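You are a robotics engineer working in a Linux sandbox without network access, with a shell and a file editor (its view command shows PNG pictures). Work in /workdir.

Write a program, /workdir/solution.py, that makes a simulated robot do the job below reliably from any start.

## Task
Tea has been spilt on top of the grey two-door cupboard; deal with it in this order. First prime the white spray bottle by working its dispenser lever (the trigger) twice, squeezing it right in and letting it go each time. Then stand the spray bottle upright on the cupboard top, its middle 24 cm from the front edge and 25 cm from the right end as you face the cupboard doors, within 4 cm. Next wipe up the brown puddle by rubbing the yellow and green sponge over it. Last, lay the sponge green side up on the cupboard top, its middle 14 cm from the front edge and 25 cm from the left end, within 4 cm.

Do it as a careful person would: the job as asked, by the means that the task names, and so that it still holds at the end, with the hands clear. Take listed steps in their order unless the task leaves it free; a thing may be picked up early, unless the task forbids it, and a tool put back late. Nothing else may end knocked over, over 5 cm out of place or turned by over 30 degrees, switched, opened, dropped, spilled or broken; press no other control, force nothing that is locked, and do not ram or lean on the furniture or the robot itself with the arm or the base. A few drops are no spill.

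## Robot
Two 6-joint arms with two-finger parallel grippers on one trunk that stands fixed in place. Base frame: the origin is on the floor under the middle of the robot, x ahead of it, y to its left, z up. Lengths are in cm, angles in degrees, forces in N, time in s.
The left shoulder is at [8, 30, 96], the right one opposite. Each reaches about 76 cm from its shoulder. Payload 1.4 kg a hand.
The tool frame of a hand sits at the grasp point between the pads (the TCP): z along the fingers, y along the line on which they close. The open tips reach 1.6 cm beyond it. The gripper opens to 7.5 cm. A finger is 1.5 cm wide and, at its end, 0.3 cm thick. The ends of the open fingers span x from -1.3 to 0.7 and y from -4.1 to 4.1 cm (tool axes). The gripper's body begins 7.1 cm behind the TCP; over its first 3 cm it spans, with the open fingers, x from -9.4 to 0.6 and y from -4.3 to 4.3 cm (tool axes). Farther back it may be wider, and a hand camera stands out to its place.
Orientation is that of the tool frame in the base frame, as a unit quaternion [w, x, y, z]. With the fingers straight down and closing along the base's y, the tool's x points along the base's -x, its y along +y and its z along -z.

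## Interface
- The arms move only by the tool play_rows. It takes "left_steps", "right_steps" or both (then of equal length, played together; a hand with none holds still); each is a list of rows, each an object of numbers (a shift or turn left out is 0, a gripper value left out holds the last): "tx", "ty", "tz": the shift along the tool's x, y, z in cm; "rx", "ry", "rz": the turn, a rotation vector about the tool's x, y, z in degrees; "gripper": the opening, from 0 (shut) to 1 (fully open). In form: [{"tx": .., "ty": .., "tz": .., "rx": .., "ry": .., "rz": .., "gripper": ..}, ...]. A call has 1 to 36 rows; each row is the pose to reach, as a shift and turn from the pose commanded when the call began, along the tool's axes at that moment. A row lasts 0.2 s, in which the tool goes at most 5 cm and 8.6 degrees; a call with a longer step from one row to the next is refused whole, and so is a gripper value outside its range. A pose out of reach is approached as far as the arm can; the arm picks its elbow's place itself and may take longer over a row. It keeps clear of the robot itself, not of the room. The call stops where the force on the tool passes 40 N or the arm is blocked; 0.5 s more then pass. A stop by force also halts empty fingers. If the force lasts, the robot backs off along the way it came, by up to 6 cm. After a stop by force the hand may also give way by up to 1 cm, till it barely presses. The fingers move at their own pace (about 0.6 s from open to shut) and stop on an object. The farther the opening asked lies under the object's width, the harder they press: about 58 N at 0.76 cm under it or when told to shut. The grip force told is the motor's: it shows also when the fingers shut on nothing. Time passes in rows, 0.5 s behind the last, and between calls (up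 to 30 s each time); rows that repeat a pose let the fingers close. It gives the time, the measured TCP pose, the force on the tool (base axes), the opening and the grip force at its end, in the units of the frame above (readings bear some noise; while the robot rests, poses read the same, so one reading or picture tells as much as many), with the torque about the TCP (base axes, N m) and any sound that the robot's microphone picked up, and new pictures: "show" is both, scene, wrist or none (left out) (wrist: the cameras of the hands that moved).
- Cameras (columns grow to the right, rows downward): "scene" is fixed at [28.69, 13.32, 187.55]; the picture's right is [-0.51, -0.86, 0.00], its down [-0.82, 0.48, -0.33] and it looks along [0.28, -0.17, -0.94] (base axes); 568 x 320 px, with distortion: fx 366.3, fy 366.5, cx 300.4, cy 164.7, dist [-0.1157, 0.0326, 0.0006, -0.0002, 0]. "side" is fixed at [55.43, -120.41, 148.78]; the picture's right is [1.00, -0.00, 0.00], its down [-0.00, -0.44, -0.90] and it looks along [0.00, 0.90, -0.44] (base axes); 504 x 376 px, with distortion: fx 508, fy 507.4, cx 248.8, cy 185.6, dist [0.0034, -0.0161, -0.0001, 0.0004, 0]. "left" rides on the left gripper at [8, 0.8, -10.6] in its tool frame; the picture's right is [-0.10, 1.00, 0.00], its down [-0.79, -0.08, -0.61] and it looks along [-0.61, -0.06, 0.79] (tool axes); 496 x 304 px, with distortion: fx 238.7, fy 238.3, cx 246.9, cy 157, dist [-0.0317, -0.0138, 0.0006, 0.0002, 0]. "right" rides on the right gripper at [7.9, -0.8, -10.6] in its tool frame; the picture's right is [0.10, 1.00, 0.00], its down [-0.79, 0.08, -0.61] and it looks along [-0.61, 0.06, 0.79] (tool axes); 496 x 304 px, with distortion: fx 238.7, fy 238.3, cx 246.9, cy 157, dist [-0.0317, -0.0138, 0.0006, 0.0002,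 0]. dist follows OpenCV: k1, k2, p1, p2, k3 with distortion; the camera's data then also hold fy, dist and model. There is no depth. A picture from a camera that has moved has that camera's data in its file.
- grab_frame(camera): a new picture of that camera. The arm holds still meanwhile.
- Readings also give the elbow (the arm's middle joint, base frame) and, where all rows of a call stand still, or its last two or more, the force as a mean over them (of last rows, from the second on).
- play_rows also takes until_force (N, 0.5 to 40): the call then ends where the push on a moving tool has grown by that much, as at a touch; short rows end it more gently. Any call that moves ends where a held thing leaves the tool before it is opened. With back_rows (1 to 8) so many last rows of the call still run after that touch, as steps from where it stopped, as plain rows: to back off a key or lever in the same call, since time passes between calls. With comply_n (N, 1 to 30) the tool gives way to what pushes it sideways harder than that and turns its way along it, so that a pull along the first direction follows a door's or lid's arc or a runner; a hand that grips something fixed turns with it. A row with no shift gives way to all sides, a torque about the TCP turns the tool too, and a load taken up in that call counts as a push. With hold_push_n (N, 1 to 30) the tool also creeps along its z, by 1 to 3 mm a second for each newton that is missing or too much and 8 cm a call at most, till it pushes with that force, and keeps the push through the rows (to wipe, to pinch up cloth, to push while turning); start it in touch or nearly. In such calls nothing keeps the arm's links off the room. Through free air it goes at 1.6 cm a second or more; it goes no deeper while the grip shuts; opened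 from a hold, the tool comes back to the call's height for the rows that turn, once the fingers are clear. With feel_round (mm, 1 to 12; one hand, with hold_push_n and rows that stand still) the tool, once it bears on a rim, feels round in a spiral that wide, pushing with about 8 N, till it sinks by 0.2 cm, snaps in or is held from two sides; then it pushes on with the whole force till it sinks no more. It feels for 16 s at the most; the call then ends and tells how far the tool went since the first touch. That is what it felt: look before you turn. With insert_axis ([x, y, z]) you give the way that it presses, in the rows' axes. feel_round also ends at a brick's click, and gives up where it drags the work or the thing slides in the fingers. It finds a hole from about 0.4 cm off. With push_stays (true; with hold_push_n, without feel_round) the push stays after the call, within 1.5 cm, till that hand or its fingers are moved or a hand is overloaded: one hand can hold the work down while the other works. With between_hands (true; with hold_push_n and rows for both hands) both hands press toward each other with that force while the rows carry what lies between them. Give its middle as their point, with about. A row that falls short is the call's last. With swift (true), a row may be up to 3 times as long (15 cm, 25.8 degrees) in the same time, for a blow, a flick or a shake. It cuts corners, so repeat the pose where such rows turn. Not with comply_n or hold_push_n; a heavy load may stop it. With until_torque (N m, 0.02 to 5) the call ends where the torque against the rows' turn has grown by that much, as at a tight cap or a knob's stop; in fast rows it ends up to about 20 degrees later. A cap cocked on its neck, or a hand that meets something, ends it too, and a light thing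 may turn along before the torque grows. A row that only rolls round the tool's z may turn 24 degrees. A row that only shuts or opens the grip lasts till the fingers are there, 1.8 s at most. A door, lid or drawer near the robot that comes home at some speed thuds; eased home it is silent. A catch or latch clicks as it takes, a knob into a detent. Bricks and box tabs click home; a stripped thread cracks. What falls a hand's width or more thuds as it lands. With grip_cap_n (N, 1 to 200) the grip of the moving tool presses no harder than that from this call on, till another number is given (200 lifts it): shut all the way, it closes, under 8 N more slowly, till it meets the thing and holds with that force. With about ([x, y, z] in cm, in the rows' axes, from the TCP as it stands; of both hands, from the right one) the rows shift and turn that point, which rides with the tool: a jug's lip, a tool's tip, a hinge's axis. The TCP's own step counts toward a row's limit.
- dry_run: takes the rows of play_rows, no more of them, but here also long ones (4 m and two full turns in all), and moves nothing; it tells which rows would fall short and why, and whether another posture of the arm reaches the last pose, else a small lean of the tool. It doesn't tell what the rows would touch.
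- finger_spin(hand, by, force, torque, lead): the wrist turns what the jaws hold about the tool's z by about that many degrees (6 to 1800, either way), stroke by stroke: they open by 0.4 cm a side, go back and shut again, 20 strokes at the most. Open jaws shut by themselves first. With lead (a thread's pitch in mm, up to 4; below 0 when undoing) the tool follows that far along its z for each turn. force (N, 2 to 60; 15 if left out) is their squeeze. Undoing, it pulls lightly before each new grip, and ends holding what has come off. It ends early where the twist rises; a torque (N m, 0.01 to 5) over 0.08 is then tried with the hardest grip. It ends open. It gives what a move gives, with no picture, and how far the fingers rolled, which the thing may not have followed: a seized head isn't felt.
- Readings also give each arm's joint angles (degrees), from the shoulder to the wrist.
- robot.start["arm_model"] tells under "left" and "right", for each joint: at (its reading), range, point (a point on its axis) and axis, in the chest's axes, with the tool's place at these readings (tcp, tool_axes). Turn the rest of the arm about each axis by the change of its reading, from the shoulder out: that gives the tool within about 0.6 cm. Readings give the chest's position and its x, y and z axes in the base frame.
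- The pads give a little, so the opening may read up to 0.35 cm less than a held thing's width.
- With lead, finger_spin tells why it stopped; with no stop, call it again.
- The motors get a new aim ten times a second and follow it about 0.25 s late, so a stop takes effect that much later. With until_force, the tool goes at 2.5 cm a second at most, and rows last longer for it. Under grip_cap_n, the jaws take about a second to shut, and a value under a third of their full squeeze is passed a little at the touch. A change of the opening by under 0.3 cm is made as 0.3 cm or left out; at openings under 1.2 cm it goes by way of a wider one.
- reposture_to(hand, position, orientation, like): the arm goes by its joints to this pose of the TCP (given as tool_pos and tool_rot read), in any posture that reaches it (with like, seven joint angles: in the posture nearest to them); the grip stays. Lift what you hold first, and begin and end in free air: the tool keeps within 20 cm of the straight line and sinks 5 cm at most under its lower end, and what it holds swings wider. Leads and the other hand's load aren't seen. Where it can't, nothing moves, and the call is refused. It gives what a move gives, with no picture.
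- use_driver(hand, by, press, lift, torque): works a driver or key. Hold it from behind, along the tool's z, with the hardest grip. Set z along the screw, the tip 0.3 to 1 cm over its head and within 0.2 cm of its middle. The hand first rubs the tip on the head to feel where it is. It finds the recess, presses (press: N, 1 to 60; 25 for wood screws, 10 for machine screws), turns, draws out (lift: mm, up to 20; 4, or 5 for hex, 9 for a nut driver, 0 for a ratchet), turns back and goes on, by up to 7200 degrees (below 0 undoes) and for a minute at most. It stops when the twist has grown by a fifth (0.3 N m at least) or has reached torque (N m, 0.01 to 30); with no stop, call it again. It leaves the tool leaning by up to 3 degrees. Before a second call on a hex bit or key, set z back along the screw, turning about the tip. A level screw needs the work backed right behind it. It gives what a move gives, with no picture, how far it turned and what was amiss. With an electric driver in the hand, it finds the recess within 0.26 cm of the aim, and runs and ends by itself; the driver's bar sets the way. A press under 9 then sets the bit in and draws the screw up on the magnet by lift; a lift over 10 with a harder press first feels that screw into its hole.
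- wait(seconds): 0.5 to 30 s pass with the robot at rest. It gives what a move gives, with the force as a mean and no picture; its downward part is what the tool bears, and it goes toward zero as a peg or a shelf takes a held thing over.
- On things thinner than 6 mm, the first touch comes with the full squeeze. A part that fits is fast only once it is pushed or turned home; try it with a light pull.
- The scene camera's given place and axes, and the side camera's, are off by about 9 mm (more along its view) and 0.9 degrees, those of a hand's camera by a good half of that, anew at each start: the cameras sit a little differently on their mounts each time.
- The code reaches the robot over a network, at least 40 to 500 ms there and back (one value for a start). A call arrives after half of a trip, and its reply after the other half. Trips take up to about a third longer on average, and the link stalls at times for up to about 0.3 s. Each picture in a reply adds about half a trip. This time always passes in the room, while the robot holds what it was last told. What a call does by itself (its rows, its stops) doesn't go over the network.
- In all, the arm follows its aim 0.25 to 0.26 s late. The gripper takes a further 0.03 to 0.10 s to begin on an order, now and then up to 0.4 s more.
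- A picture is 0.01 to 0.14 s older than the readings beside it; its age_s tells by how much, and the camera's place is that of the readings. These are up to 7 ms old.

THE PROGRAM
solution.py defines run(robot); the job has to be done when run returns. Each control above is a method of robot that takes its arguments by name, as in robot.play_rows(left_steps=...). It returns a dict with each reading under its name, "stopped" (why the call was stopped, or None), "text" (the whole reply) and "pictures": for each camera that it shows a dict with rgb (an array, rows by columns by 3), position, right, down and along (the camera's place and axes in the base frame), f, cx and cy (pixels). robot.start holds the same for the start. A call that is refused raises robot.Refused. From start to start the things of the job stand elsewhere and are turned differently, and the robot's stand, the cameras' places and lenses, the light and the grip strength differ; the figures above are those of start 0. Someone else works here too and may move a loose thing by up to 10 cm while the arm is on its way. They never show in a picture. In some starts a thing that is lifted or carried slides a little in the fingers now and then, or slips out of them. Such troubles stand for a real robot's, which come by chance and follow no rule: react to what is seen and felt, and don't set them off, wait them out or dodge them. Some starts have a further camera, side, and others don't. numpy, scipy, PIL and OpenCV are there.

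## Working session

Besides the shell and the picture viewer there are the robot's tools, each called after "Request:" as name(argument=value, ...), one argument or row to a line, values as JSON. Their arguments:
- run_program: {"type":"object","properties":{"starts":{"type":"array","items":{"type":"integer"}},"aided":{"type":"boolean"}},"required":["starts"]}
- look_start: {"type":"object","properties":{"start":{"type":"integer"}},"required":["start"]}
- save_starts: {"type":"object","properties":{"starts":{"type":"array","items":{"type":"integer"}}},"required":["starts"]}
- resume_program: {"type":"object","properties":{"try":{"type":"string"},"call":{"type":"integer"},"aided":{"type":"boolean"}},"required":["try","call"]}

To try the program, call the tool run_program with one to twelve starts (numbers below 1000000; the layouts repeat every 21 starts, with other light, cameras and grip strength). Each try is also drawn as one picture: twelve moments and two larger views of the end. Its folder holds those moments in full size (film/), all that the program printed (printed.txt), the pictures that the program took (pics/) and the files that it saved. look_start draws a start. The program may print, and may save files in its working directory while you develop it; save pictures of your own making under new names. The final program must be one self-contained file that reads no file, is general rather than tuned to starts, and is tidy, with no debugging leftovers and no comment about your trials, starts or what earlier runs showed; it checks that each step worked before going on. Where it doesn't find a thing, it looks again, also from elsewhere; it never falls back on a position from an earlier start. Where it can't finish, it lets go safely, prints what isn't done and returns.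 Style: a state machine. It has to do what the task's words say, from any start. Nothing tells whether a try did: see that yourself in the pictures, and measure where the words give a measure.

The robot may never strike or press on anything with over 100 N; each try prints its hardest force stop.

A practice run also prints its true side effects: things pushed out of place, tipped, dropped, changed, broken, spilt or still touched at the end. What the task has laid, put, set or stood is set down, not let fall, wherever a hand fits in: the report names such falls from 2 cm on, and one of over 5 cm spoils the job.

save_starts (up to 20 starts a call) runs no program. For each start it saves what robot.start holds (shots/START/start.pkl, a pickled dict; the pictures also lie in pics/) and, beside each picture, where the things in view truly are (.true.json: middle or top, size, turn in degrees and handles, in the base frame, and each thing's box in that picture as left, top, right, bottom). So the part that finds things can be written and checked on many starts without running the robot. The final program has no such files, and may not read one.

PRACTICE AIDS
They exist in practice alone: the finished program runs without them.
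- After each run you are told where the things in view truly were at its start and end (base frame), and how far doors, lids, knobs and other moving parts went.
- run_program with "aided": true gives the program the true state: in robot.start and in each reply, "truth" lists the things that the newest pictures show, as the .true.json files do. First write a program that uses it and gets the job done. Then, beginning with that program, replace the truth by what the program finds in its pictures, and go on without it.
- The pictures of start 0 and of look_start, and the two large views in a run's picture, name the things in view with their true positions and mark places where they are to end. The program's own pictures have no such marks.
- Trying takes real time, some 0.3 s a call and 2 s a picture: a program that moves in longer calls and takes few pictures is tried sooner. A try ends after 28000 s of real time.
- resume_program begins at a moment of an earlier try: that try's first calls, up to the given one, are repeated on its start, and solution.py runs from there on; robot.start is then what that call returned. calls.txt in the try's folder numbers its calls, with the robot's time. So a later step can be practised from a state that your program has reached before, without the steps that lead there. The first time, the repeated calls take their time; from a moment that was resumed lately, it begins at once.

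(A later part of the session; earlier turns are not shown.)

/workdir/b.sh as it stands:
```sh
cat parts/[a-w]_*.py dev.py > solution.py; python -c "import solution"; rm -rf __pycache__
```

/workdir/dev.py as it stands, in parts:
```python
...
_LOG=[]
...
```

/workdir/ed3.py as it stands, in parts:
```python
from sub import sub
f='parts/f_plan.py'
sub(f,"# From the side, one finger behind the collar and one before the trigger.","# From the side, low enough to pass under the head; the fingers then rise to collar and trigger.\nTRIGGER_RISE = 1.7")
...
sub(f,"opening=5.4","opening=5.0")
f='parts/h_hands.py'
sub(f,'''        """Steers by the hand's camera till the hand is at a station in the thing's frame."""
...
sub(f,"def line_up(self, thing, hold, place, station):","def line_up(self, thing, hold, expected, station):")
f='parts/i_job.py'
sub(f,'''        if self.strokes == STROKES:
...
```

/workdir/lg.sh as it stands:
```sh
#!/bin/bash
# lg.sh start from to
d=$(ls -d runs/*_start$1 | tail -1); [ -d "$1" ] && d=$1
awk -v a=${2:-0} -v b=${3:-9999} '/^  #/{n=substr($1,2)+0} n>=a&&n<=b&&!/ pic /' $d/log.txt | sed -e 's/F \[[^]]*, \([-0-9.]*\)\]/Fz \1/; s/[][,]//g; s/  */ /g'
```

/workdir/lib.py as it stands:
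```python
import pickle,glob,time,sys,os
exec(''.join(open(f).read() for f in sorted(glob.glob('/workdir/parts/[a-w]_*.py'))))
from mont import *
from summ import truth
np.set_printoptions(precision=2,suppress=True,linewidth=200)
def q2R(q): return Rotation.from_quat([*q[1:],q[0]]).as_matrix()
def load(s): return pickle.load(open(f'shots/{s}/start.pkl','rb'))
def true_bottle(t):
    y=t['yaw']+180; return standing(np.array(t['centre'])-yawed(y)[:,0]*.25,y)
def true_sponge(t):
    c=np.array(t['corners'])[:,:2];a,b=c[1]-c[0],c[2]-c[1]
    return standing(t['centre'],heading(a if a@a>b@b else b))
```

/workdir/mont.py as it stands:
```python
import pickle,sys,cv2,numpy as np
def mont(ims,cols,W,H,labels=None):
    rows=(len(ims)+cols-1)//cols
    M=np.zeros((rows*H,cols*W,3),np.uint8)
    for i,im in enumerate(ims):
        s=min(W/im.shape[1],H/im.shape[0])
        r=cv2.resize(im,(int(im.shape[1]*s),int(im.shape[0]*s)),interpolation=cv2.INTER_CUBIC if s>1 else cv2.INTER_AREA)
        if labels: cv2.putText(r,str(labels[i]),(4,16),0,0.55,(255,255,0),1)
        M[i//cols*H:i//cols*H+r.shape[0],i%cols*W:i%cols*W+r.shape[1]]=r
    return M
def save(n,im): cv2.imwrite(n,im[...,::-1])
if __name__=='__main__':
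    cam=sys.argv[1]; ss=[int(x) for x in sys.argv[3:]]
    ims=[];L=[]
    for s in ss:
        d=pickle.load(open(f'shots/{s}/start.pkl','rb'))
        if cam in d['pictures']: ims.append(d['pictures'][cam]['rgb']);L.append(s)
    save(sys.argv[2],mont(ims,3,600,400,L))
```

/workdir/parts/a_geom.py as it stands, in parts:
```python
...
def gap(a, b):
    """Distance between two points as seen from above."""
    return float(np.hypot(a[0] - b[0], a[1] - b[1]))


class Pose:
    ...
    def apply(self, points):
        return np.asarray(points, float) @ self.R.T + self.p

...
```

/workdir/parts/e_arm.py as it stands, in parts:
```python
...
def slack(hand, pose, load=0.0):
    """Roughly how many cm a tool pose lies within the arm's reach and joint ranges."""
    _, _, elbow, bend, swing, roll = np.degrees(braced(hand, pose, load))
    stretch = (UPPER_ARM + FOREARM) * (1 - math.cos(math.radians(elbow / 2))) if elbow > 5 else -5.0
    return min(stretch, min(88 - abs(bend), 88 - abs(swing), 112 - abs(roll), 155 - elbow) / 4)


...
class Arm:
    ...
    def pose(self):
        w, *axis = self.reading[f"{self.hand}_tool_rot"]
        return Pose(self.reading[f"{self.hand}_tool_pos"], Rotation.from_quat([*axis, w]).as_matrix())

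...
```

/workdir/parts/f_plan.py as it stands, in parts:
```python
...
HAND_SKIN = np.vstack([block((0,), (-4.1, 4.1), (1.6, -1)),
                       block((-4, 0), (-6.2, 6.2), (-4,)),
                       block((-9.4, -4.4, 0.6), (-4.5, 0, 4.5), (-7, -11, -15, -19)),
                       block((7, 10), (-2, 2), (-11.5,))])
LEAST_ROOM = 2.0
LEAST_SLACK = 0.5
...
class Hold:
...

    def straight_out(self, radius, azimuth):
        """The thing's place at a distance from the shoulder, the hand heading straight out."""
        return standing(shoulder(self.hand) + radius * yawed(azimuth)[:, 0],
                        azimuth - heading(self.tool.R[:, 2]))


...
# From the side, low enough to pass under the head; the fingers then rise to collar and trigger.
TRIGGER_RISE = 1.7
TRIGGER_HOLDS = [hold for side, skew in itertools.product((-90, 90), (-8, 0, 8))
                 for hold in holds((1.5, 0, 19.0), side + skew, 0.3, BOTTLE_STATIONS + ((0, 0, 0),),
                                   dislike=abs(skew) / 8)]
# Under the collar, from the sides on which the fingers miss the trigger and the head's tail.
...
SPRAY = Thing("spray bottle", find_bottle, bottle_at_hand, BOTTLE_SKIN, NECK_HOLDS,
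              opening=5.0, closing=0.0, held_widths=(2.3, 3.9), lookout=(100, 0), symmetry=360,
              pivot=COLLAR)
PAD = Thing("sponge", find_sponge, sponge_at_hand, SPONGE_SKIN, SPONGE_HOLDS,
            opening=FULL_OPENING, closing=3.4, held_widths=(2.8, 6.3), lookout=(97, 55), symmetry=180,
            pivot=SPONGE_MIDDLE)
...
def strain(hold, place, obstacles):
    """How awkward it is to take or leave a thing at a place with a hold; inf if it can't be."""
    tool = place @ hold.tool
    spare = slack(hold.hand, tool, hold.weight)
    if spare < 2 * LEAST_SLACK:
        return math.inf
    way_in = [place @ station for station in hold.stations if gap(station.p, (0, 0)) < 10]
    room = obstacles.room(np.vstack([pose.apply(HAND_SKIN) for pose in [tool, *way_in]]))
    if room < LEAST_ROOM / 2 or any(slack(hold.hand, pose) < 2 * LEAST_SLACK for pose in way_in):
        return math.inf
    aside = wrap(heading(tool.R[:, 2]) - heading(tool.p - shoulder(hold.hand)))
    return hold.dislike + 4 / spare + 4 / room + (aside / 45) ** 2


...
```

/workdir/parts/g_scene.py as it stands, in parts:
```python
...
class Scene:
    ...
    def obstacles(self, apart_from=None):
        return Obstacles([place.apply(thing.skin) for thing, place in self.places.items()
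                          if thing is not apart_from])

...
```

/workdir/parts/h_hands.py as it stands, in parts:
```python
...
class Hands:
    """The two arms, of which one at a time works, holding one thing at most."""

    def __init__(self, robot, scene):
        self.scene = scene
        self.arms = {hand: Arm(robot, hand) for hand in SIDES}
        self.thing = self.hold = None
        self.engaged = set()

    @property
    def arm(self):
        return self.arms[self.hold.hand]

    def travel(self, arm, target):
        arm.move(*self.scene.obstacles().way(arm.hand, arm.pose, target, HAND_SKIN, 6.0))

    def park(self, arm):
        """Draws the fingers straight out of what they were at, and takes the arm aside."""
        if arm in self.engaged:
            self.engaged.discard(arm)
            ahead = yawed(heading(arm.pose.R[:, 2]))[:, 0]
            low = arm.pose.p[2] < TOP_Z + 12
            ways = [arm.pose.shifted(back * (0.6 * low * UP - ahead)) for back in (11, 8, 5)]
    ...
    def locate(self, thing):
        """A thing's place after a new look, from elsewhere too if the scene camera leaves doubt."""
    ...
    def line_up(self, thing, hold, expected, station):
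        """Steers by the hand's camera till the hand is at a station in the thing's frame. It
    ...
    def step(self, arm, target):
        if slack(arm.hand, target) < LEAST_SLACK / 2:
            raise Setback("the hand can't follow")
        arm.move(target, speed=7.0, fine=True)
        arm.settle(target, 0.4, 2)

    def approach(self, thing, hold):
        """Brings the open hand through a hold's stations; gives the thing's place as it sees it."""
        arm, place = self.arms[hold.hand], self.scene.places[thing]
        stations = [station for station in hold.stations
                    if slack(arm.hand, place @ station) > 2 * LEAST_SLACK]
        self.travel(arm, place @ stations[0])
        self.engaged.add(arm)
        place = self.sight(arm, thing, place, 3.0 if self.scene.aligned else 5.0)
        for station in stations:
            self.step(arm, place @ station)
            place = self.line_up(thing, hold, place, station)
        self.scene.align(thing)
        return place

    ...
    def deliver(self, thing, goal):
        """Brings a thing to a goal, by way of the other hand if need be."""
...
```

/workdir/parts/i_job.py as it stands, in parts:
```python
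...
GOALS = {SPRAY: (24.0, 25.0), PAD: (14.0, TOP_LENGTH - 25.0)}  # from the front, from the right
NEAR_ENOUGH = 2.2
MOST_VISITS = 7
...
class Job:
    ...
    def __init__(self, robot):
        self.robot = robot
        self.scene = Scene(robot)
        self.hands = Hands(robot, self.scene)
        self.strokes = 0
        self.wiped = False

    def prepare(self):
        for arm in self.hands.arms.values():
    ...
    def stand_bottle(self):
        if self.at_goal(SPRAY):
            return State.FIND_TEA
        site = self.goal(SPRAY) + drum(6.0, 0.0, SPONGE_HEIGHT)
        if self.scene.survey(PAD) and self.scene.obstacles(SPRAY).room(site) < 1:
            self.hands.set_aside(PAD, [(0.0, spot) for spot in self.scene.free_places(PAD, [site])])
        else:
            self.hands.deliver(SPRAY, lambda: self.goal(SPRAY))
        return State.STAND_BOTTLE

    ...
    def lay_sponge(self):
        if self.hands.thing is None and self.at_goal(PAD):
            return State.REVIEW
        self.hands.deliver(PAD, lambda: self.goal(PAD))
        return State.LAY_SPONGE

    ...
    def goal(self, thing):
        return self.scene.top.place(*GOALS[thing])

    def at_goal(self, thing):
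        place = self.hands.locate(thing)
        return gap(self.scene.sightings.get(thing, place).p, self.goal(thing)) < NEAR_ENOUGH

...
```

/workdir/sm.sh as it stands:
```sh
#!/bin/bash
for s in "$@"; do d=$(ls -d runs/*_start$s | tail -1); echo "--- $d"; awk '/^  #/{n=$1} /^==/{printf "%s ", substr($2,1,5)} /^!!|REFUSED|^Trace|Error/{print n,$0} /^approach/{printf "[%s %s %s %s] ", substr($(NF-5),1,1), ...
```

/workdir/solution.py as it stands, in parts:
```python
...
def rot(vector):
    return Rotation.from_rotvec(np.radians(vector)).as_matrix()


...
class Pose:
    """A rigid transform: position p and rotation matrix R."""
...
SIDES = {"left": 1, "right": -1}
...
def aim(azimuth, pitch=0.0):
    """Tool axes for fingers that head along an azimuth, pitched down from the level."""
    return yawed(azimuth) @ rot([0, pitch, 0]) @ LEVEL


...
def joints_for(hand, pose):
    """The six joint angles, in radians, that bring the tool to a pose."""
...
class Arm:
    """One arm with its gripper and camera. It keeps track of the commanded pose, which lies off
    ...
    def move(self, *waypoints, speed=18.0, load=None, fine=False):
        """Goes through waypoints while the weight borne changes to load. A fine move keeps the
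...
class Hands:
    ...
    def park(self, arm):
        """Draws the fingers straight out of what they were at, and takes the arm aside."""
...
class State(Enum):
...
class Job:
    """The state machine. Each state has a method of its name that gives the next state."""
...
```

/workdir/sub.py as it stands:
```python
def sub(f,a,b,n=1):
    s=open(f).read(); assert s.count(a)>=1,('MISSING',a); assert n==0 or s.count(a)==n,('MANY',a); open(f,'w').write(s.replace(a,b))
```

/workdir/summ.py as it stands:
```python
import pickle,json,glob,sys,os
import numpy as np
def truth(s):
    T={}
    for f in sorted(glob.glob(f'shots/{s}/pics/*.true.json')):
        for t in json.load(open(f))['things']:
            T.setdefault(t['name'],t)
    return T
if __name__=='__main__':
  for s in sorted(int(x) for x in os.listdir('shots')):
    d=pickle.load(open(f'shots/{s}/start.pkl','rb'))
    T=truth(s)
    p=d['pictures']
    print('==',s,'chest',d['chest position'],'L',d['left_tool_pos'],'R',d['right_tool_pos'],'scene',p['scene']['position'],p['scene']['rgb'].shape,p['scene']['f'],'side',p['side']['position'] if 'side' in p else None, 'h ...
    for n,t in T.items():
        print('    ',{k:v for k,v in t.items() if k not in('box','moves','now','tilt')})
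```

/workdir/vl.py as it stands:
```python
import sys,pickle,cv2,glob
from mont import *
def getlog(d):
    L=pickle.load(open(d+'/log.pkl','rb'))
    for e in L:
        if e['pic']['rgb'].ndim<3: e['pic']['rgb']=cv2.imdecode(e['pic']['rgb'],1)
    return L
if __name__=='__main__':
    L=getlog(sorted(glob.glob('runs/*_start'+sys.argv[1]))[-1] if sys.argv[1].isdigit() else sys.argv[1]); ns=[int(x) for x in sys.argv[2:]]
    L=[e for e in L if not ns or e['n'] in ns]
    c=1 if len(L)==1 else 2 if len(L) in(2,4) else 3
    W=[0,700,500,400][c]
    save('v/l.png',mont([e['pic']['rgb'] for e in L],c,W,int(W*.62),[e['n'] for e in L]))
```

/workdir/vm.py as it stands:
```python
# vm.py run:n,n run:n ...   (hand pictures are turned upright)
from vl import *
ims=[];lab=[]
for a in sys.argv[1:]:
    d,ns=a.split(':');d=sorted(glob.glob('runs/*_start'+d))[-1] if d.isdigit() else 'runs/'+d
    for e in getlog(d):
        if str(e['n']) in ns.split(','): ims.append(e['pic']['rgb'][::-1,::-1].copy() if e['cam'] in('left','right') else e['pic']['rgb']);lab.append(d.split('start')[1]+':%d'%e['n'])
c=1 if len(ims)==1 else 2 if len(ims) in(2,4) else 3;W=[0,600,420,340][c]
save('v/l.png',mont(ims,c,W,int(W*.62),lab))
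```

Request:
run_program(
  starts=[1,7,19,4],
  aided=true,
)

```text
start 1: the program ran to its end; ended at 249 s after 183 calls; force stops 0; side effects: sponge was laid on the spill, not wiped over it; picture: runs/013_start1/film.png
truly, at the start (base frame, cm): spray bottle trigger middle [61.7, 13.6, 102.5], turned to -0.0 degrees (shut 0.0, open 20.0); spray bottle middle [64.9, 15.4, 93.5], turned 28.0 degrees; supply cupboard top top [74.8, 0.0, 80.0], turned -90.0 degrees; sponge middle [63.3, -24.2, 81.6]; mug middle [83.0, -33.0, 84.7], turned 180.0 degrees
truly, at the end (base frame, cm): spray bottle trigger middle [59.2, 12.8, 102.5], turned to -0.0 degrees (shut 0.0, open 20.0); spray bottle middle [62.9, 13.0, 93.5], turned 2.0 degrees; supply cupboard top top [74.8, 0.0, 80.0], turned -90.0 degrees; sponge middle [63.3, -24.2, 81.6]
truly, parts that move: spray bottle trigger turns from 0 (shut) to 20 (open) degrees: -0 at the start, -0 to 20 on the way, -0 at the end

start 7: the program ran to its end; ended at 237 s after 162 calls; force stops 0; side effects: sponge was laid on the spill, not wiped over it; picture: runs/013_start7/film.png
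truly, at the start (base frame, cm): spray bottle trigger middle [57.9, 7.4, 102.5], turned to -0.0 degrees (shut 0.0, open 20.0); spray bottle middle [59.0, 10.9, 93.5], turned 72.0 degrees; supply cupboard top top [69.8, -5.0, 80.0], turned -90.0 degrees; sponge middle [61.1, -19.8, 81.6]; mug middle [78.0, -38.0, 84.7], turned 180.0 degrees; filled water bottle middle [82.8, 30.0, 91.0], turned -180.0 degrees
truly, at the end (base frame, cm): spray bottle trigger middle [55.5, 8.9, 102.5], turned to -0.0 degrees (shut 0.0, open 20.0); spray bottle middle [58.2, 11.4, 93.5], turned 42.0 degrees; supply cupboard top top [69.8, -5.0, 80.0], turned -90.0 degrees; sponge middle [61.1, -19.8, 81.6]; bottle cap middle [82.8, 30.0, 101.6], turned 180.0 degrees
truly, parts that move: spray bottle trigger turns from 0 (shut) to 20 (open) degrees: -0 at the start, -0 to 20 on the way, -0 at the end

start 19: the program ran to its end; ended at 294 s after 215 calls; force stops 0; side effects: sponge was laid on the spill, not wiped over it; picture: runs/013_start19/film.png
truly, at the start (base frame, cm): spray bottle trigger middle [65.5, 3.1, 102.5], turned to -0.0 degrees (shut 0.0, open 20.0); spray bottle middle [63.2, 5.9, 93.5], turned 130.0 degrees; supply cupboard top top [74.8, -10.0, 80.0], turned -90.0 degrees; sponge middle [63.4, -33.3, 81.6]
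truly, at the end (base frame, cm): spray bottle trigger middle [64.7, 2.9, 102.5], turned to -0.0 degrees (shut 0.0, open 20.0); spray bottle middle [62.7, 5.9, 93.5], turned 124.0 degrees; supply cupboard top top [74.8, -10.0, 80.0], turned -90.0 degrees; sponge middle [63.4, -33.3, 81.6]
truly, parts that move: spray bottle trigger turns from 0 (shut) to 20 (open) degrees: -0 at the start, -0 to 20 on the way, -0 at the end

start 4: the program ran to its end; ended at 223 s after 175 calls; force stops 0; side effects: sponge was laid on the spill, not wiped over it; picture: runs/013_start4/film.png
truly, at the start (base frame, cm): spray bottle trigger middle [64.9, 17.5, 102.5], turned to -0.0 degrees (shut 0.0, open 20.0); spray bottle middle [62.4, 14.9, 93.5], turned -134.0 degrees; supply cupboard top top [74.8, 0.0, 80.0], turned -90.0 degrees; sponge middle [62.1, -20.2, 81.6]; mug middle [83.0, -33.0, 84.7], turned 180.0 degrees
truly, at the end (base frame, cm): spray bottle trigger middle [63.0, 16.8, 102.5], turned to -0.0 degrees (shut 0.0, open 20.0); spray bottle middle [61.7, 13.4, 93.5], turned -111.0 degrees; supply cupboard top top [74.8, 0.0, 80.0], turned -90.0 degrees; sponge middle [62.1, -20.2, 81.6]
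truly, parts that move: spray bottle trigger turns from 0 (shut) to 20 (open) degrees: -0 at the start, -0 to 20 on the way, -0 at the end
```

```bash
cd /workdir && for s in 1 7 19 4; do grep -h XX runs/013_start$s/log.txt | sed 's/[][]//g; s/  */ /g; s/XX //'; echo; done
```

```text
1.7 s0 rel 1.5 -0.3 20.2 t0 | c 5.24 mv -0. -0.1 -3 t0 | c 5.24 mv 0.1 -0. -5 t0
1.7 8 the hand can't follow
1.7 s-8 rel 1.4 0.2 20.2 t1 | c 4.86 mv 0.5 0.1 12 t1 | c 5.21 mv 0.1 0.1 16 t0
2.2 s0 rel 1.4 0.2 20.5 t1 | c 5.24 mv 0. -0. 7 t0 | c 5.24 mv 0. -0. 8 t0
1.3 s0 rel 1.5 0.2 20. t0 | c 5.21 mv 0.2 0.1 4 t0 | c 5.17 mv 0.5 0.2 5 t0
1.7 s0 rel 1.4 0.4 20.7 t0 | c 5.24 mv 0.6 0. 4 t0 | c 5.24 mv 0.7 0. 8 t0

1.7 s0 rel 1.6 -0.3 20.6 t0 | c 5.23 mv -0.1 -0. -1 t0 | c 5.22 mv -0.1 -0. -2 t0
1.7 s8 rel 1.6 -0.2 20.7 t0 | c 5.22 mv -0.1 0. 3 t0 | c 5.15 mv -0.2 0.2 4 t0
1.7 s-8 rel 1.6 -0.3 20. t0 | c 4.91 mv 0.1 -0.3 -10 t0 | c 5.18 mv -0.1 -0.4 -13 t0
2.2 s0 rel 1.7 -0.3 20.5 t0 | c 5.23 mv 0.1 -0.3 -7 t0 | c 5.26 mv 0. -0.2 -9 t0
1.3 s0 rel 1.7 -0.2 20.5 t0 | c 5.23 mv 0. -0.2 -5 t0 | c 5.26 mv 0.1 -0.1 -5 t0
1.7 s0 rel 1.7 -0.2 20.4 t0 | c 5.22 mv 0.3 -0.1 -3 t0 | c 5.22 mv 0.2 -0.2 -5 t0

1.7 s0 rel 1.6 -0.3 20.5 t0 | c 5.17 mv -0.1 -0.1 -1 t0 | c 5.15 mv -0.1 -0.1 -1 t0
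1.7 s8 rel 1.5 -0.2 20.4 t0 | c 5.09 mv -0.1 0.1 1 t0 | c 5.13 mv -0.2 0. 1 t0
1.7 s-8 rel 1.5 -0.4 20.3 t0 | c 4.85 mv -0.3 -0.1 -6 t0 | c 5.22 mv -0.5 -0.2 -7 t0
2.2 s0 rel 1.6 -0.2 20.9 t0 | c 5.24 mv 0.2 -0.1 -1 t0 | c 5.22 mv 0.1 -0.1 -1 t0
1.3 s0 rel 1.6 -0.3 20.1 t0 | c 4.58 mv 0.5 -0.1 1 t0 | c 4.62 mv 0.5 0. 1 t0
1.7 s0 rel 1.5 -0.2 20.8 t0 | c 5.26 mv -0.1 -0. 1 t0 | c 5.24 mv -0.1 -0.1 1 t0

1.7 s0 rel 1.7 0.3 20.4 t0 | c 5.24 mv -0.1 -0. 3 t0 | c 5.22 mv -0.1 -0.1 3 t0
1.7 s8 rel 1.6 0.2 20.8 t0 | c 5.25 mv -0.2 -0.1 -1 t0 | c 5.24 mv -0.3 -0.3 -1 t0
1.7 s-8 rel 1.5 0.3 20.2 t0 | c 4.83 mv -0.5 0.1 10 t0 | c 5.18 mv -0.3 0. 11 t0
2.2 s0 rel 1.6 0.5 19.9 t0 | c 4.89 mv -0.6 0.1 8 t0 | c 5.21 mv -0.4 -0.1 9 t0
1.3 s0 rel 1.7 0.2 20.3 t0 | c 5.21 mv -0.1 -0. 1 t0 | c 5.21 mv -0.2 0. 1 t0
1.7 s0 rel 1.6 0.3 20.4 t0 | c 5.24 mv -0.2 0. 0 t0 | c 5.24 mv -0.2 -0.1 1 t0
```

```bash
cd /workdir && cat > ed4.py <<'E'
from sub import sub
f='parts/f_plan.py'
sub(f,"TRIGGER_RISE = 1.7","TRIGGER_RISE = 1.6")
sub(f,"itertools.product((-90, 90), (-8, 0, 8))","itertools.product((-1, 1), (-2, 3, 8, 13))")
sub(f,"side + skew, 0.3,","side * (90 + skew), 0.3,")
sub(f,"dislike=abs(skew) / 8","dislike=((skew - 7) / 6) ** 2")
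sub(f,'''    def straight_out(''','''    @property
    def way_in(self):
        """The stations near the thing, which can't be left out."""
        return [station for station in self.stations if gap(station.p, (0, 0)) < 10]

    def straight_out(''')
sub(f,'''    way_in = [place @ station for station in hold.stations if gap(station.p, (0, 0)) < 10]
    room = obstacles.room(np.vstack([pose.apply(HAND_SKIN) for pose in [tool, *way_in]]))
    if room < LEAST_ROOM / 2 or any(slack(hold.hand, pose) < 2 * LEAST_SLACK for pose in way_in):
''','''    way_in = [place @ station for station in hold.way_in]
    spare = min(spare, *[slack(hold.hand, pose) for pose in way_in])
    room = obstacles.room(np.vstack([pose.apply(HAND_SKIN) for pose in [tool, *way_in]]))
    if spare < 2 * LEAST_SLACK or room < LEAST_ROOM / 2:
''')
f='parts/h_hands.py'
sub(f,'''            self.step(arm, place @ station)
            place = self.line_up(thing, hold, place, station)
''','''            if station in hold.way_in or slack(arm.hand, place @ station) > 2 * LEAST_SLACK:
                self.step(arm, place @ station)
                place = self.line_up(thing, hold, place, station)
''')
f='parts/i_job.py'
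sub(f,"        self.wiped = False\n","        self.wiped = False\n        self.deliveries = Counter()\n")
sub(f,"self.hands.deliver(SPRAY, lambda: self.goal(SPRAY))","self.deliver(SPRAY)",0)
sub(f,"self.hands.deliver(PAD, lambda: self.goal(PAD))","self.deliver(PAD)",0)
sub(f,'''    def at_goal(self, thing):
        place = self.hands.locate(thing)
        return gap(self.scene.sightings.get(thing, place).p, self.goal(thing)) < NEAR_ENOUGH''','''    def deliver(self, thing):
        self.deliveries[thing] += 1
        self.hands.deliver(thing, lambda: self.goal(thing))

    def at_goal(self, thing):
        place = self.hands.locate(thing)
        miss = gap(self.scene.sightings.get(thing, place).p, self.goal(thing))
        return miss < (WELL_PLACED if self.deliveries[thing] < 3 else JUST_PLACED)''')
sub(f,"NEAR_ENOUGH = 2.2","WELL_PLACED, JUST_PLACED = 2.3, 3.5")
E
python ed4.py && sh b.sh
```

```text
(no output)
```

Request:
run_program(
  starts=[0,1,2,19,4,6,9,16],
  aided=true,
)

```text
start 0: the program ran to its end; ended at 413 s after 230 calls; force stops 0; side effects: sponge tipped; picture: runs/014_start0/film.png
truly, at the start (base frame, cm): spray bottle trigger middle [62.1, 21.5, 102.5], turned to -0.0 degrees (shut 0.0, open 20.0); spray bottle middle [60.2, 18.3, 93.5], turned -121.0 degrees; supply cupboard top top [69.8, 0.0, 80.0], turned -90.0 degrees; sponge middle [60.3, -21.6, 81.6]; mug middle [78.0, -33.0, 84.7], turned 180.0 degrees; filled water bottle middle [82.8, 35.0, 91.0], turned -180.0 degrees
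truly, at the end (base frame, cm): spray bottle trigger middle [77.8, -18.0, 102.5], turned to -0.0 degrees (shut 0.0, open 20.0); spray bottle middle [74.3, -16.9, 93.5], turned 163.0 degrees; supply cupboard top top [69.8, 0.0, 80.0], turned -90.0 degrees; sponge middle [59.9, 4.2, 83.2]; bottle cap middle [82.8, 35.0, 101.6], turned 180.0 degrees; mug middle [78.0, -33.0, 84.7], turned 180.0 degrees; filled water bottle middle [82.8, 35.0, 91.0], turned -180.0 degrees
truly, parts that move: spray bottle trigger turns from 0 (shut) to 20 (open) degrees: -0 at the start, -0 to 20 on the way, -0 at the end; right supply cupboard door turns from 0 (shut) to 108 (open) degrees: 0 at the start, 0 to 0 on the way, 0 at the end; left supply cupboard door turns from 0 (shut) to 108 (open) degrees: 0 at the start, 0 to 0 on the way, 0 at the end
Stopped because the sponge is not to be seen. Not done: laying the sponge in its place.

start 1: the program ran to its end; ended at 413 s after 196 calls; force stops 0; side effects: none; picture: runs/014_start1/film.png
truly, at the start (base frame, cm): spray bottle trigger middle [61.7, 13.6, 102.5], turned to -0.0 degrees (shut 0.0, open 20.0); spray bottle middle [64.9, 15.4, 93.5], turned 28.0 degrees; supply cupboard top top [74.8, 0.0, 80.0], turned -90.0 degrees; sponge middle [63.3, -24.2, 81.6]; mug middle [83.0, -33.0, 84.7], turned 180.0 degrees
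truly, at the end (base frame, cm): spray bottle trigger middle [76.4, -15.8, 102.5], turned to -0.0 degrees (shut 0.0, open 20.0); spray bottle middle [79.9, -14.7, 93.5], turned 17.0 degrees; supply cupboard top top [74.8, 0.0, 80.0], turned -90.0 degrees; sponge middle [65.0, -16.9, 81.6]
truly, parts that move: spray bottle trigger turns from 0 (shut) to 20 (open) degrees: -0 at the start, -0 to 20 on the way, -0 at the end; right supply cupboard door turns from 0 (shut) to 108 (open) degrees: 0 at the start, 0 to 0 on the way, 0 at the end
Stopped because a step did not succeed. Not done: wiping up the tea, laying the sponge in its place.

start 2: the program ran to its end; ended at 311 s after 182 calls; force stops 0; side effects: none; picture: runs/014_start2/film.png
truly, at the start (base frame, cm): spray bottle trigger middle [57.0, 10.3, 102.5], turned to -0.0 degrees (shut 0.0, open 20.0); spray bottle middle [58.8, 7.1, 93.5], turned -61.0 degrees; supply cupboard top top [69.8, -10.0, 80.0], turned -90.0 degrees; sponge middle [53.3, -26.7, 81.6]; mug middle [78.0, -43.0, 84.7], turned 180.0 degrees; filled water bottle middle [82.8, 25.0, 91.0], turned -180.0 degrees
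truly, at the end (base frame, cm): spray bottle trigger middle [75.1, -21.0, 102.5], turned to -0.0 degrees (shut 0.0, open 20.0); spray bottle middle [75.1, -24.6, 93.5], turned -89.0 degrees; supply cupboard top top [69.8, -10.0, 80.0], turned -90.0 degrees; sponge middle [64.7, 4.1, 81.6]; bottle cap middle [82.8, 25.0, 101.6], turned 180.0 degrees
truly, parts that move: spray bottle trigger turns from 0 (shut) to 20 (open) degrees: -0 at the start, -0 to 20 on the way, -0 at the end; right supply cupboard door turns from 0 (shut) to 108 (open) degrees: 0 at the start, 0 to 0 on the way, 0 at the end; left supply cupboard door turns from 0 (shut) to 108 (open) degrees: 0 at the start, 0 to 0 on the way, 0 at the end

start 19: the program ran to its end; ended at 349 s after 196 calls; force stops 0; side effects: none; picture: runs/014_start19/film.png
truly, at the start (base frame, cm): spray bottle trigger middle [65.5, 3.1, 102.5], turned to -0.0 degrees (shut 0.0, open 20.0); spray bottle middle [63.2, 5.9, 93.5], turned 130.0 degrees; supply cupboard top top [74.8, -10.0, 80.0], turned -90.0 degrees; sponge middle [63.4, -33.3, 81.6]
truly, at the end (base frame, cm): spray bottle trigger middle [79.6, -29.8, 102.5], turned to -0.0 degrees (shut 0.0, open 20.0); spray bottle middle [79.0, -26.2, 93.5], turned 100.0 degrees; supply cupboard top top [74.8, -10.0, 80.0], turned -90.0 degrees; sponge middle [69.6, 4.6, 81.6]
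truly, parts that move: spray bottle trigger turns from 0 (shut) to 20 (open) degrees: -0 at the start, -0 to 20 on the way, -0 at the end; right supply cupboard door turns from 0 (shut) to 108 (open) degrees: 0 at the start, 0 to 0 on the way, 0 at the end; left supply cupboard door turns from 0 (shut) to 108 (open) degrees: 0 at the start, 0 to 0 on the way, 0 at the end

start 4: the program ran to its end; ended at 276 s after 157 calls; force stops 0; side effects: none; picture: runs/014_start4/film.png
truly, at the start (base frame, cm): spray bottle trigger middle [64.9, 17.5, 102.5], turned to -0.0 degrees (shut 0.0, open 20.0); spray bottle middle [62.4, 14.9, 93.5], turned -134.0 degrees; supply cupboard top top [74.8, 0.0, 80.0], turned -90.0 degrees; sponge middle [62.1, -20.2, 81.6]; mug middle [83.0, -33.0, 84.7], turned 180.0 degrees
truly, at the end (base frame, cm): spray bottle trigger middle [83.8, -13.9, 102.5], turned to -0.0 degrees (shut 0.0, open 20.0); spray bottle middle [80.3, -14.8, 93.5], turned -165.0 degrees; supply cupboard top top [74.8, 0.0, 80.0], turned -90.0 degrees; sponge middle [70.9, 14.3, 81.6]
truly, parts that move: spray bottle trigger turns from 0 (shut) to 20 (open) degrees: -0 at the start, -0 to 20 on the way, -0 at the end; right supply cupboard door turns from 0 (shut) to 108 (open) degrees: 0 at the start, 0 to 0 on the way, 0 at the end; left supply cupboard door turns from 0 (shut) to 108 (open) degrees: 0 at the start, 0 to 0 on the way, 0 at the end

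start 6: the program ran to its end; ended at 246 s after 151 calls; force stops 0; side effects: none; picture: runs/014_start6/film.png
truly, at the start (base frame, cm): spray bottle trigger middle [61.8, 11.6, 102.5], turned to -0.0 degrees (shut 0.0, open 20.0); spray bottle middle [59.3, 9.0, 93.5], turned -135.0 degrees; supply cupboard top top [69.8, -5.0, 80.0], turned -90.0 degrees; sponge middle [57.4, -28.4, 81.6]; mug middle [78.0, -38.0, 84.7], turned 180.0 degrees; filled water bottle middle [82.8, 30.0, 91.0], turned -180.0 degrees
truly, at the end (base frame, cm): spray bottle trigger middle [79.9, -20.4, 102.5], turned to -0.0 degrees (shut 0.0, open 20.0); spray bottle middle [76.3, -20.2, 93.5], turned 177.0 degrees; supply cupboard top top [69.8, -5.0, 80.0], turned -90.0 degrees; sponge middle [64.2, 9.0, 81.6]; bottle cap middle [82.8, 30.0, 101.6], turned 180.0 degrees
truly, parts that move: spray bottle trigger turns from 0 (shut) to 20 (open) degrees: -0 at the start, -0 to 20 on the way, -0 at the end; right supply cupboard door turns from 0 (shut) to 108 (open) degrees: 0 at the start, 0 to 0 on the way, 0 at the end; left supply cupboard door turns from 0 (shut) to 108 (open) degrees: 0 at the start, 0 to 0 on the way, 0 at the end

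start 9: the program ran to its end; ended at 323 s after 172 calls; force stops 0; side effects: none; picture: runs/014_start9/film.png
truly, at the start (base frame, cm): spray bottle middle [60.3, 13.3, 93.5], turned -98.0 degrees; supply cupboard top top [69.8, -5.0, 80.0], turned -90.0 degrees; sponge middle [60.1, -25.7, 81.6]; mug middle [78.0, -38.0, 84.7], turned 180.0 degrees; filled water bottle middle [82.8, 30.0, 91.0], turned -180.0 degrees
truly, at the end (base frame, cm): spray bottle trigger middle [73.6, -15.0, 102.5], turned to -0.0 degrees (shut 0.0, open 20.0); spray bottle middle [73.6, -18.7, 93.5], turned -91.0 degrees; supply cupboard top top [69.8, -5.0, 80.0], turned -90.0 degrees; sponge middle [63.8, 9.5, 81.6]; bottle cap middle [82.8, 30.0, 101.6], turned 180.0 degrees; mug middle [78.0, -38.0, 84.7], turned 180.0 degrees
truly, parts that move: spray bottle trigger turns from 0 (shut) to 20 (open) degrees: -0 at the start, -0 to 20 on the way, -0 at the end; right supply cupboard door turns from 0 (shut) to 108 (open) degrees: 0 at the start, 0 to 0 on the way, 0 at the end; left supply cupboard door turns from 0 (shut) to 108 (open) degrees: 0 at the start, 0 to 0 on the way, 0 at the end

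start 16: the program ran to its end; ended at 262 s after 153 calls; force stops 0; side effects: none; picture: runs/014_start16/film.png
truly, at the start (base frame, cm): spray bottle trigger middle [55.0, 11.2, 102.5], turned to -0.0 degrees (shut 0.0, open 20.0); spray bottle middle [57.2, 8.2, 93.5], turned -54.0 degrees; supply cupboard top top [69.8, -10.0, 80.0], turned -90.0 degrees; sponge middle [57.6, -32.4, 81.6]; mug middle [78.0, -43.0, 84.7], turned 180.0 degrees; filled water bottle middle [82.8, 25.0, 91.0], turned -180.0 degrees
truly, at the end (base frame, cm): spray bottle trigger middle [75.1, -20.9, 102.5], turned to -0.0 degrees (shut 0.0, open 20.0); spray bottle middle [75.1, -24.5, 93.5], turned -89.0 degrees; supply cupboard top top [69.8, -10.0, 80.0], turned -90.0 degrees; sponge middle [63.8, 4.5, 81.6]; bottle cap middle [82.8, 25.0, 101.6], turned 180.0 degrees; mug middle [78.0, -43.0, 84.7], turned 180.0 degrees
truly, parts that move: spray bottle trigger turns from 0 (shut) to 20 (open) degrees: -0 at the start, -0 to 20 on the way, -0 at the end; right supply cupboard door turns from 0 (shut) to 108 (open) degrees: 0 at the start, 0 to 0 on the way, 0 at the end; left supply cupboard door turns from 0 (shut) to 108 (open) degrees: 0 at the start, 0 to 0 on the way, 0 at the end
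```

```bash
cd /workdir && ./sm.sh 0 1 2 19 4 6 9 16; ls runs/014_start0
```

```text
--- runs/014_start0
PREPA PRIME [l psi-98 pitch-0 slack9.2] STAND [r psi0 pitch-5 slack4.5] STAND FIND_ WIPE [r psi0 pitch47 slack11.7] LAY_S [l psi180 pitch47 slack4.2] #144 !! the sponge is not where it was
LAY_S #160 !! the sponge is not to be seen
LAY_S #174 !! the sponge is not to be seen
LAY_S #188 !! the sponge is not to be seen
LAY_S #202 !! the sponge is not to be seen
LAY_S #216 !! the sponge is not to be seen
LAY_S #230 !! the sponge is not to be seen

--- runs/014_start1
PREPA PRIME [l psi98 pitch-0 slack10.0] STAND [r psi180 pitch-12 slack2.2] STAND FIND_ WIPE [r psi0 pitch47 slack6.7] WIPE WIPE WIPE WIPE WIPE WIPE 

--- runs/014_start2
PREPA PRIME [r psi-98 pitch-0 slack10.7] STAND [r psi-90 pitch2 slack7.8] STAND FIND_ WIPE [r psi-80 pitch47 slack10.1] [r psi0 pitch47 slack15.1] LAY_S [l psi0 pitch47 slack3.4] #148 !! the sponge is not where it was
LAY_S [l psi0 pitch47 slack3.0] LAY_S REVIE 

--- runs/014_start19
PREPA PRIME [r psi98 pitch-0 slack10.2] STAND [r psi75 pitch2 slack8.6] STAND FIND_ WIPE [r psi-80 pitch47 slack4.9] [r psi0 pitch47 slack11.5] #109 !! stopped in row 10 (right hand): the held thing left the tool; the commanded pose is now the measured one
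WIPE [r psi0 pitch41 slack3.1] LAY_S [l psi180 pitch41 slack1.6] LAY_S REVIE 

--- runs/014_start4
PREPA PRIME [l psi-98 pitch-0 slack9.5] STAND [r psi0 pitch-5 slack5.3] STAND FIND_ WIPE [r psi-60 pitch47 slack4.3] [r psi0 pitch41 slack11.9] LAY_S [l psi180 pitch41 slack2.4] LAY_S REVIE 

--- runs/014_start6
PREPA PRIME [l psi-98 pitch-0 slack9.4] STAND [r psi0 pitch2 slack8.4] STAND FIND_ WIPE [r psi0 pitch47 slack4.4] LAY_S [l psi180 pitch47 slack2.4] LAY_S REVIE 

--- runs/014_start9
PREPA PRIME [l psi-98 pitch-0 slack7.9] STAND [r psi-75 pitch2 slack4.5] STAND FIND_ WIPE [r psi-80 pitch47 slack8.1] [r psi0 pitch47 slack9.1] LAY_S [l psi0 pitch47 slack2.9] LAY_S REVIE 

--- runs/014_start16
PREPA PRIME [r psi-98 pitch-0 slack10.8] STAND [r psi-90 pitch2 slack7.3] STAND FIND_ WIPE [r psi0 pitch47 slack5.4] LAY_S [l psi180 pitch47 slack4.2] LAY_S REVIE 

calls.txt
film
film.png
log.pkl
log.txt
pics
printed.txt
solution.py
```

```bash
cd /workdir && ./lg.sh 0 128 147 | sed 's/trueB([^)]*)//; s/sponge //' | cut -c1-130; echo;  ./lg.sh 2 140 150 | sed 's/trueB([^)]*)//; s/sponge //' | cut -c1-130; grep -E "^tea|pic left" runs/014_start1/log.txt | tail -17 | tr '\n' ' '; grep "pic left" runs/014_start0/log.txt | tr '\n' ' '; tail -3 runs/014_start1/calls.txt
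```

```text
 #128 t219.4 R n2 58.04 0.21 82.59 az7 p45 Fz -0.8 w 4.36 7.5 
 #129 t220.9 R n2 58.02 0.27 82.62 az7 p45 Fz 0.1 w 7.49 0.1 
 #130 t223.8 R n11 47.37 -0.89 88.91 az7 p46 Fz -1.8 w 7.49 0.0 
 #131 t227.4 R n14 40.97 -36.12 107.65 az0 p1 Fz -1.5 w 7.49 0.1 
survey (57.8 0.1 80.0 y-176) shift -1.88 1. top 69.37 0.07  trueS(58.3 0.0 81.6 top83.2 y3)
approach left psi180 az4 pitch47 lean0 slack4.2
 #133 t231.5 L n14 49.48 -0.13 90.01 az4 p61 Fz -2.3 w 7.46 0.0 
near (57.9 -0.9 80.2 y-177)  trueS(58.3 0.0 81.6 top83.2 y3)
 #135 t233.5 L n4 49.45 -1.19 89.45 az0 p62 Fz 0.1 w 7.46 0.0 
near (58.0 -0.9 80.1 y-176)  trueS(58.3 0.0 81.6 top83.2 y3)
 #137 t236.2 L n7 49.76 -1.53 82.29 az2 p49 Fz 1.7 w 7.46 0.1 
 #138 t237.8 L n4 49.99 -1.43 82.45 az1 p47 Fz -1.8 w 7.46 0.2 
 #139 t239.3 L n4 50.01 -1.36 82.8 az1 p47 Fz -2.6 w 7.46 0.1 
near (57.8 -0.7 80.2 y-176)  trueS(58.3 0.0 81.6 top83.2 y3)
 #141 t241.6 L n6 54.46 -1.18 84.56 az1 p45 Fz 0.0 w 7.46 0.1 
 #142 t243.4 L n5 54.42 -0.97 83.31 az1 p46 Fz 2.1 w 7.46 0.4 
 #143 t244.9 L n4 54.5 -0.67 82.62 az2 p47 Fz 2.8 w 7.49 0.3 
near (59.4 0.3 80.7 y-177)  trueS(59.3 0.3 82.5 top85.4 y-2)
!! the is not where it was
 #145 t248.3 L n11 43.85 -1.11 88.8 az2 p47 Fz 0.0 w 7.46 0.1 
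 #146 t251.9 L n14 41.13 35.99 107.73 az0 p1 Fz -0.6 w 7.46 0.0 
== LAY_SPONGE
 quality 0.23 (59.7 5.0 80.0 y4)
survey None shift -1.88 1. top 69.37 0.07  trueS(59.9 4.2 83.2 top86.5 y28)

 #140 t247.8 L n4 49.07 -1.93 88.44 az-10 p63 Fz -2.4 w 7.5 0.0 
 #141 t249.3 L n4 49.16 -1.87 89.13 az-9 p62 Fz -0.3 w 7.5 0.2 
near (58.1 -2.8 79.4 y-4)  trueS(58.4 -1.9 81.6 top83.2 y-2)
 #143 t251.9 L n7 50.44 -2.34 83.09 az-9 p47 Fz -1.4 w 7.5 0.1 
 #144 t253.4 L n4 50.25 -2.22 82.8 az-8 p47 Fz -0.1 w 7.5 0.1 
near (57.9 -2.6 79.6 y-4)  trueS(58.4 -1.9 81.6 top83.2 y-2)
 #146 t255.7 L n6 54.38 -2.55 83.14 az-7 p46 Fz -0.1 w 7.5 0.1 
 #147 t257.2 L n4 54.49 -2.34 82.35 az-7 p47 Fz 1.1 w 7.5 0.1 
near (59.5 -2.3 79.8 y-4)  trueS(59.8 -2.8 81.6 top83.2 y-15)
!! the is not where it was
 #149 t260.5 L n11 43.73 -1.07 88.28 az-7 p48 Fz -0.1 w 7.5 0.0 
 #150 t264.0 L n14 41.04 35.98 107.92 az0 p1 Fz 1.2 w 7.5 0.0 
== LAY_SPONGE
  #25 pic left   #27 pic left tea 48.2@67.3,-2.7   #110 pic left tea 6.2@68.4,1.0   #123 pic left tea 6.1@68.1,1.3   #136 pic left tea 6.0@67.9,1.3   #149 pic left tea 5.9@68.0,1.3   #162 pic left tea 5.9@68.0,1.3   #175 pic left tea 5.8@68.0,1.3   #188 pic left tea 5.8@67.9,1.4   #2 pic left   #11 pic left   #13 pic left   #16 pic left   #18 pic left   #20 pic left   #22 pic left   #24 pic left   #26 pic left   #28 pic left   #30 pic left   #119 pic left   #134 pic left   #136 pic left   #140 pic left   #144 pic left   #150 pic left   #153 pic left   #164 pic left   #167 pic left   #178 pic left   #181 pic left   #192 pic left   #195 pic left   #206 pic left   #209 pic left   #220 pic left   #223 pic left 194 407.0 s play_rows
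195 409.9 s play_rows
196 412.6 s play_rows
```

```bash
cd /workdir && python vm.py 0:136,140,144 2:145,148 1:123
```

```text
(no output)
```

View /workdir/v/l.png

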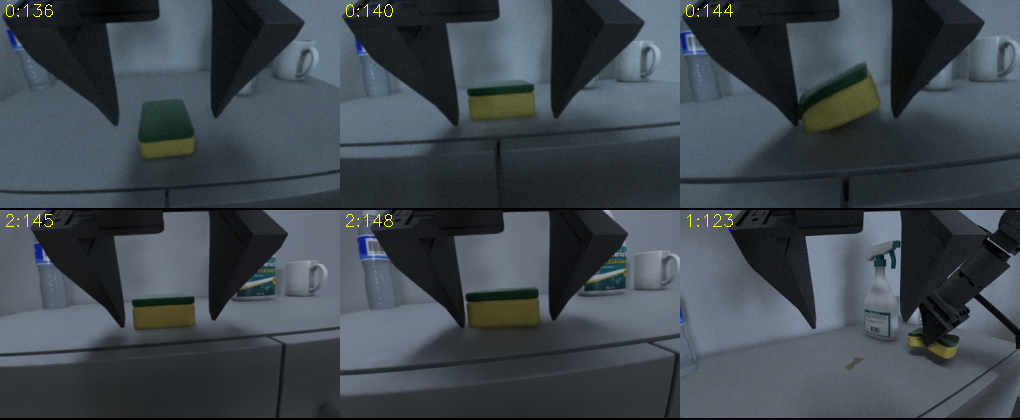

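```bash
cd /workdir && cat >> dev.py <<'E'
_play=Arm.play
def _pl(a,commands,opening=None):
    q0=joints_for(a.hand,a.pose);c0=joints_for(a.hand,a.command);l0=a.load
    r=_play(a,commands,opening)
    _LOG.append(dict(n=SPY.n,cam=None,hand=a.hand,q0=q0,q1=joints_for(a.hand,a.pose),c=np.array([c0]+[joints_for(a.hand,c) for c in commands]),load=l0,ok=r,sq=a.squeeze,j=a.reading[a.hand+'_joint angles']))
    return r
Arm.play=_pl
E
python - <<'E'
from sub import sub
sub('/workdir/vl.py',"    L=pickle.load(open(d+'/log.pkl','rb'))\n","    L=[e for e in pickle.load(open(d+'/log.pkl','rb')) if e['cam']]\n")
E
sh b.sh; cat > x2.py <<'E'

def _prep(self):
    rng=np.random.default_rng(0)
    for hand,side in SIDES.items():
        arm=self.hands.arms[hand]
        for base in (Pose([45,30*side,104],aim(-10*side)),Pose([48,28*side,93],aim(-10*side,47))):
            arm.move(base)
            for k in range(14):
                sc=(4,1,.4)[k%3]
                t=Pose(base.p+rng.uniform(-1,1,3)*4,rot(rng.normal(size=3)*6)@base.R) if k%3==0 else Pose(arm.pose.p+rng.normal(size=3)*sc,rot(rng.normal(size=3)*sc*1.5)@arm.pose.R)
                arm.move(t,speed=(7,18)[k%2],fine=k%3>0)
        self.hands.park(arm)
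    return State.DONE
Job.prepare=_prep
E
cat x2.py >> solution.py
```

```text
(no output)
```

Request:
run_program(
  starts=[1,19,4],
  aided=true,
)

```text
start 1: the program ran to its end; ended at 108 s after 62 calls; force stops 0; side effects: sponge was laid on the spill, not wiped over it; picture: runs/015_start1/film.png
truly, at the start (base frame, cm): spray bottle trigger middle [61.7, 13.6, 102.5], turned to -0.0 degrees (shut 0.0, open 20.0); spray bottle middle [64.9, 15.4, 93.5], turned 28.0 degrees; supply cupboard top top [74.8, 0.0, 80.0], turned -90.0 degrees; sponge middle [63.3, -24.2, 81.6]; mug middle [83.0, -33.0, 84.7], turned 180.0 degrees
truly, at the end (base frame, cm): spray bottle trigger middle [61.7, 13.6, 102.5], turned to -0.0 degrees (shut 0.0, open 20.0); spray bottle middle [64.9, 15.4, 93.5], turned 28.0 degrees; supply cupboard top top [74.8, 0.0, 80.0], turned -90.0 degrees; sponge middle [63.3, -24.2, 81.6]
truly, parts that move: spray bottle trigger turns from 0 (shut) to 20 (open) degrees: -0 at the start, -0 to -0 on the way, -0 at the end; right supply cupboard door turns from 0 (shut) to 108 (open) degrees: 0 at the start, 0 to 0 on the way, 0 at the end

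start 19: the program ran to its end; ended at 115 s after 62 calls; force stops 0; side effects: sponge was laid on the spill, not wiped over it; picture: runs/015_start19/film.png
truly, at the start (base frame, cm): spray bottle trigger middle [65.5, 3.1, 102.5], turned to -0.0 degrees (shut 0.0, open 20.0); spray bottle middle [63.2, 5.9, 93.5], turned 130.0 degrees; supply cupboard top top [74.8, -10.0, 80.0], turned -90.0 degrees; sponge middle [63.4, -33.3, 81.6]
truly, at the end (base frame, cm): spray bottle trigger middle [65.5, 3.1, 102.5], turned to -0.0 degrees (shut 0.0, open 20.0); spray bottle middle [63.2, 5.9, 93.5], turned 130.0 degrees; supply cupboard top top [74.8, -10.0, 80.0], turned -90.0 degrees; sponge middle [63.4, -33.3, 81.6]
truly, parts that move: spray bottle trigger turns from 0 (shut) to 20 (open) degrees: -0 at the start, -0 to -0 on the way, -0 at the end; right supply cupboard door turns from 0 (shut) to 108 (open) degrees: 0 at the start, 0 to 0 on the way, 0 at the end

start 4: the program ran to its end; ended at 112 s after 62 calls; force stops 0; side effects: sponge was laid on the spill, not wiped over it; picture: runs/015_start4/film.png
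truly, at the start (base frame, cm): spray bottle trigger middle [64.9, 17.5, 102.5], turned to -0.0 degrees (shut 0.0, open 20.0); spray bottle middle [62.4, 14.9, 93.5], turned -134.0 degrees; supply cupboard top top [74.8, 0.0, 80.0], turned -90.0 degrees; sponge middle [62.1, -20.2, 81.6]; mug middle [83.0, -33.0, 84.7], turned 180.0 degrees
truly, at the end (base frame, cm): spray bottle trigger middle [64.9, 17.5, 102.5], turned to -0.0 degrees (shut 0.0, open 20.0); spray bottle middle [62.4, 14.9, 93.5], turned -134.0 degrees; supply cupboard top top [74.8, 0.0, 80.0], turned -90.0 degrees; sponge middle [62.1, -20.2, 81.6]
truly, parts that move: spray bottle trigger turns from 0 (shut) to 20 (open) degrees: -0 at the start, -0 to -0 on the way, -0 at the end
```

```bash
cd /workdir && cat > tf.py <<'E'
from lib import *
import matplotlib; matplotlib.use('Agg'); import matplotlib.pyplot as plt
fig,ax=plt.subplots(2,3,figsize=(11,5.5))
for d in sys.argv[1:]:
  for h in SIDES:
    L=[e for e in pickle.load(open(d+'/log.pkl','rb')) if not e['cam'] and e['hand']==h and e['ok'] and e['sq']<2]
    dq=np.degrees([e['q1']-e['q0'] for e in L]);le=np.degrees([e['c'][-1]-e['q1'] for e in L])
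    for j in range(6): ax.flat[j].plot(np.arcsinh(dq[:,j]*3),le[:,j],'.',ms=4);ax.flat[j].grid(True)
plt.tight_layout();plt.savefig('v/f.png',dpi=90)
E
python tf.py runs/015*
```

```text
Traceback (most recent call last):
  File "/workdir/tf.py", line 2, in <module>
    import matplotlib; matplotlib.use('Agg'); import matplotlib.pyplot as plt
    ^^^^^^^^^^^^^^^^^
ModuleNotFoundError: No module named 'matplotlib'
```

```bash
cd /workdir && cat > tf.py <<'E'
from lib import *
im=np.full((500,1020,3),255,np.uint8);cols=[(255,0,0),(0,160,0),(0,0,255),(200,140,0),(160,0,200),(0,170,170)]*4;k=0
for j in range(6):
    x0,y0=170+340*(j%3),125+250*(j//3)
    for g in (-2,-1,0,1,2): cv2.line(im,(x0-160,y0+g*50),(x0+160,y0+g*50),(200,200,200) if g else (0,0,0))
    for g in (-10,-1,0,1,10): x=int(x0+28*np.arcsinh(3*g));cv2.line(im,(x,y0-115),(x,y0+115),(200,200,200))
for d in sys.argv[1:]:
  for h in SIDES:
    L=[e for e in pickle.load(open(d+'/log.pkl','rb')) if not e['cam'] and e['hand']==h and e['ok'] and e['sq']<2]
    dq=np.degrees([e['q1']-e['q0'] for e in L]);le=np.degrees([e['c'][-1]-e['q1'] for e in L])
    for j in range(6):
        for a,b in zip(dq[:,j],le[:,j]): cv2.circle(im,(int(170+340*(j%3)+28*np.arcsinh(3*a)),int(125+250*(j//3)-50*b)),2,cols[k],-1)
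    k+=1
save('v/f.png',im)
E
python tf.py runs/015*
```

```text
(no output)
```

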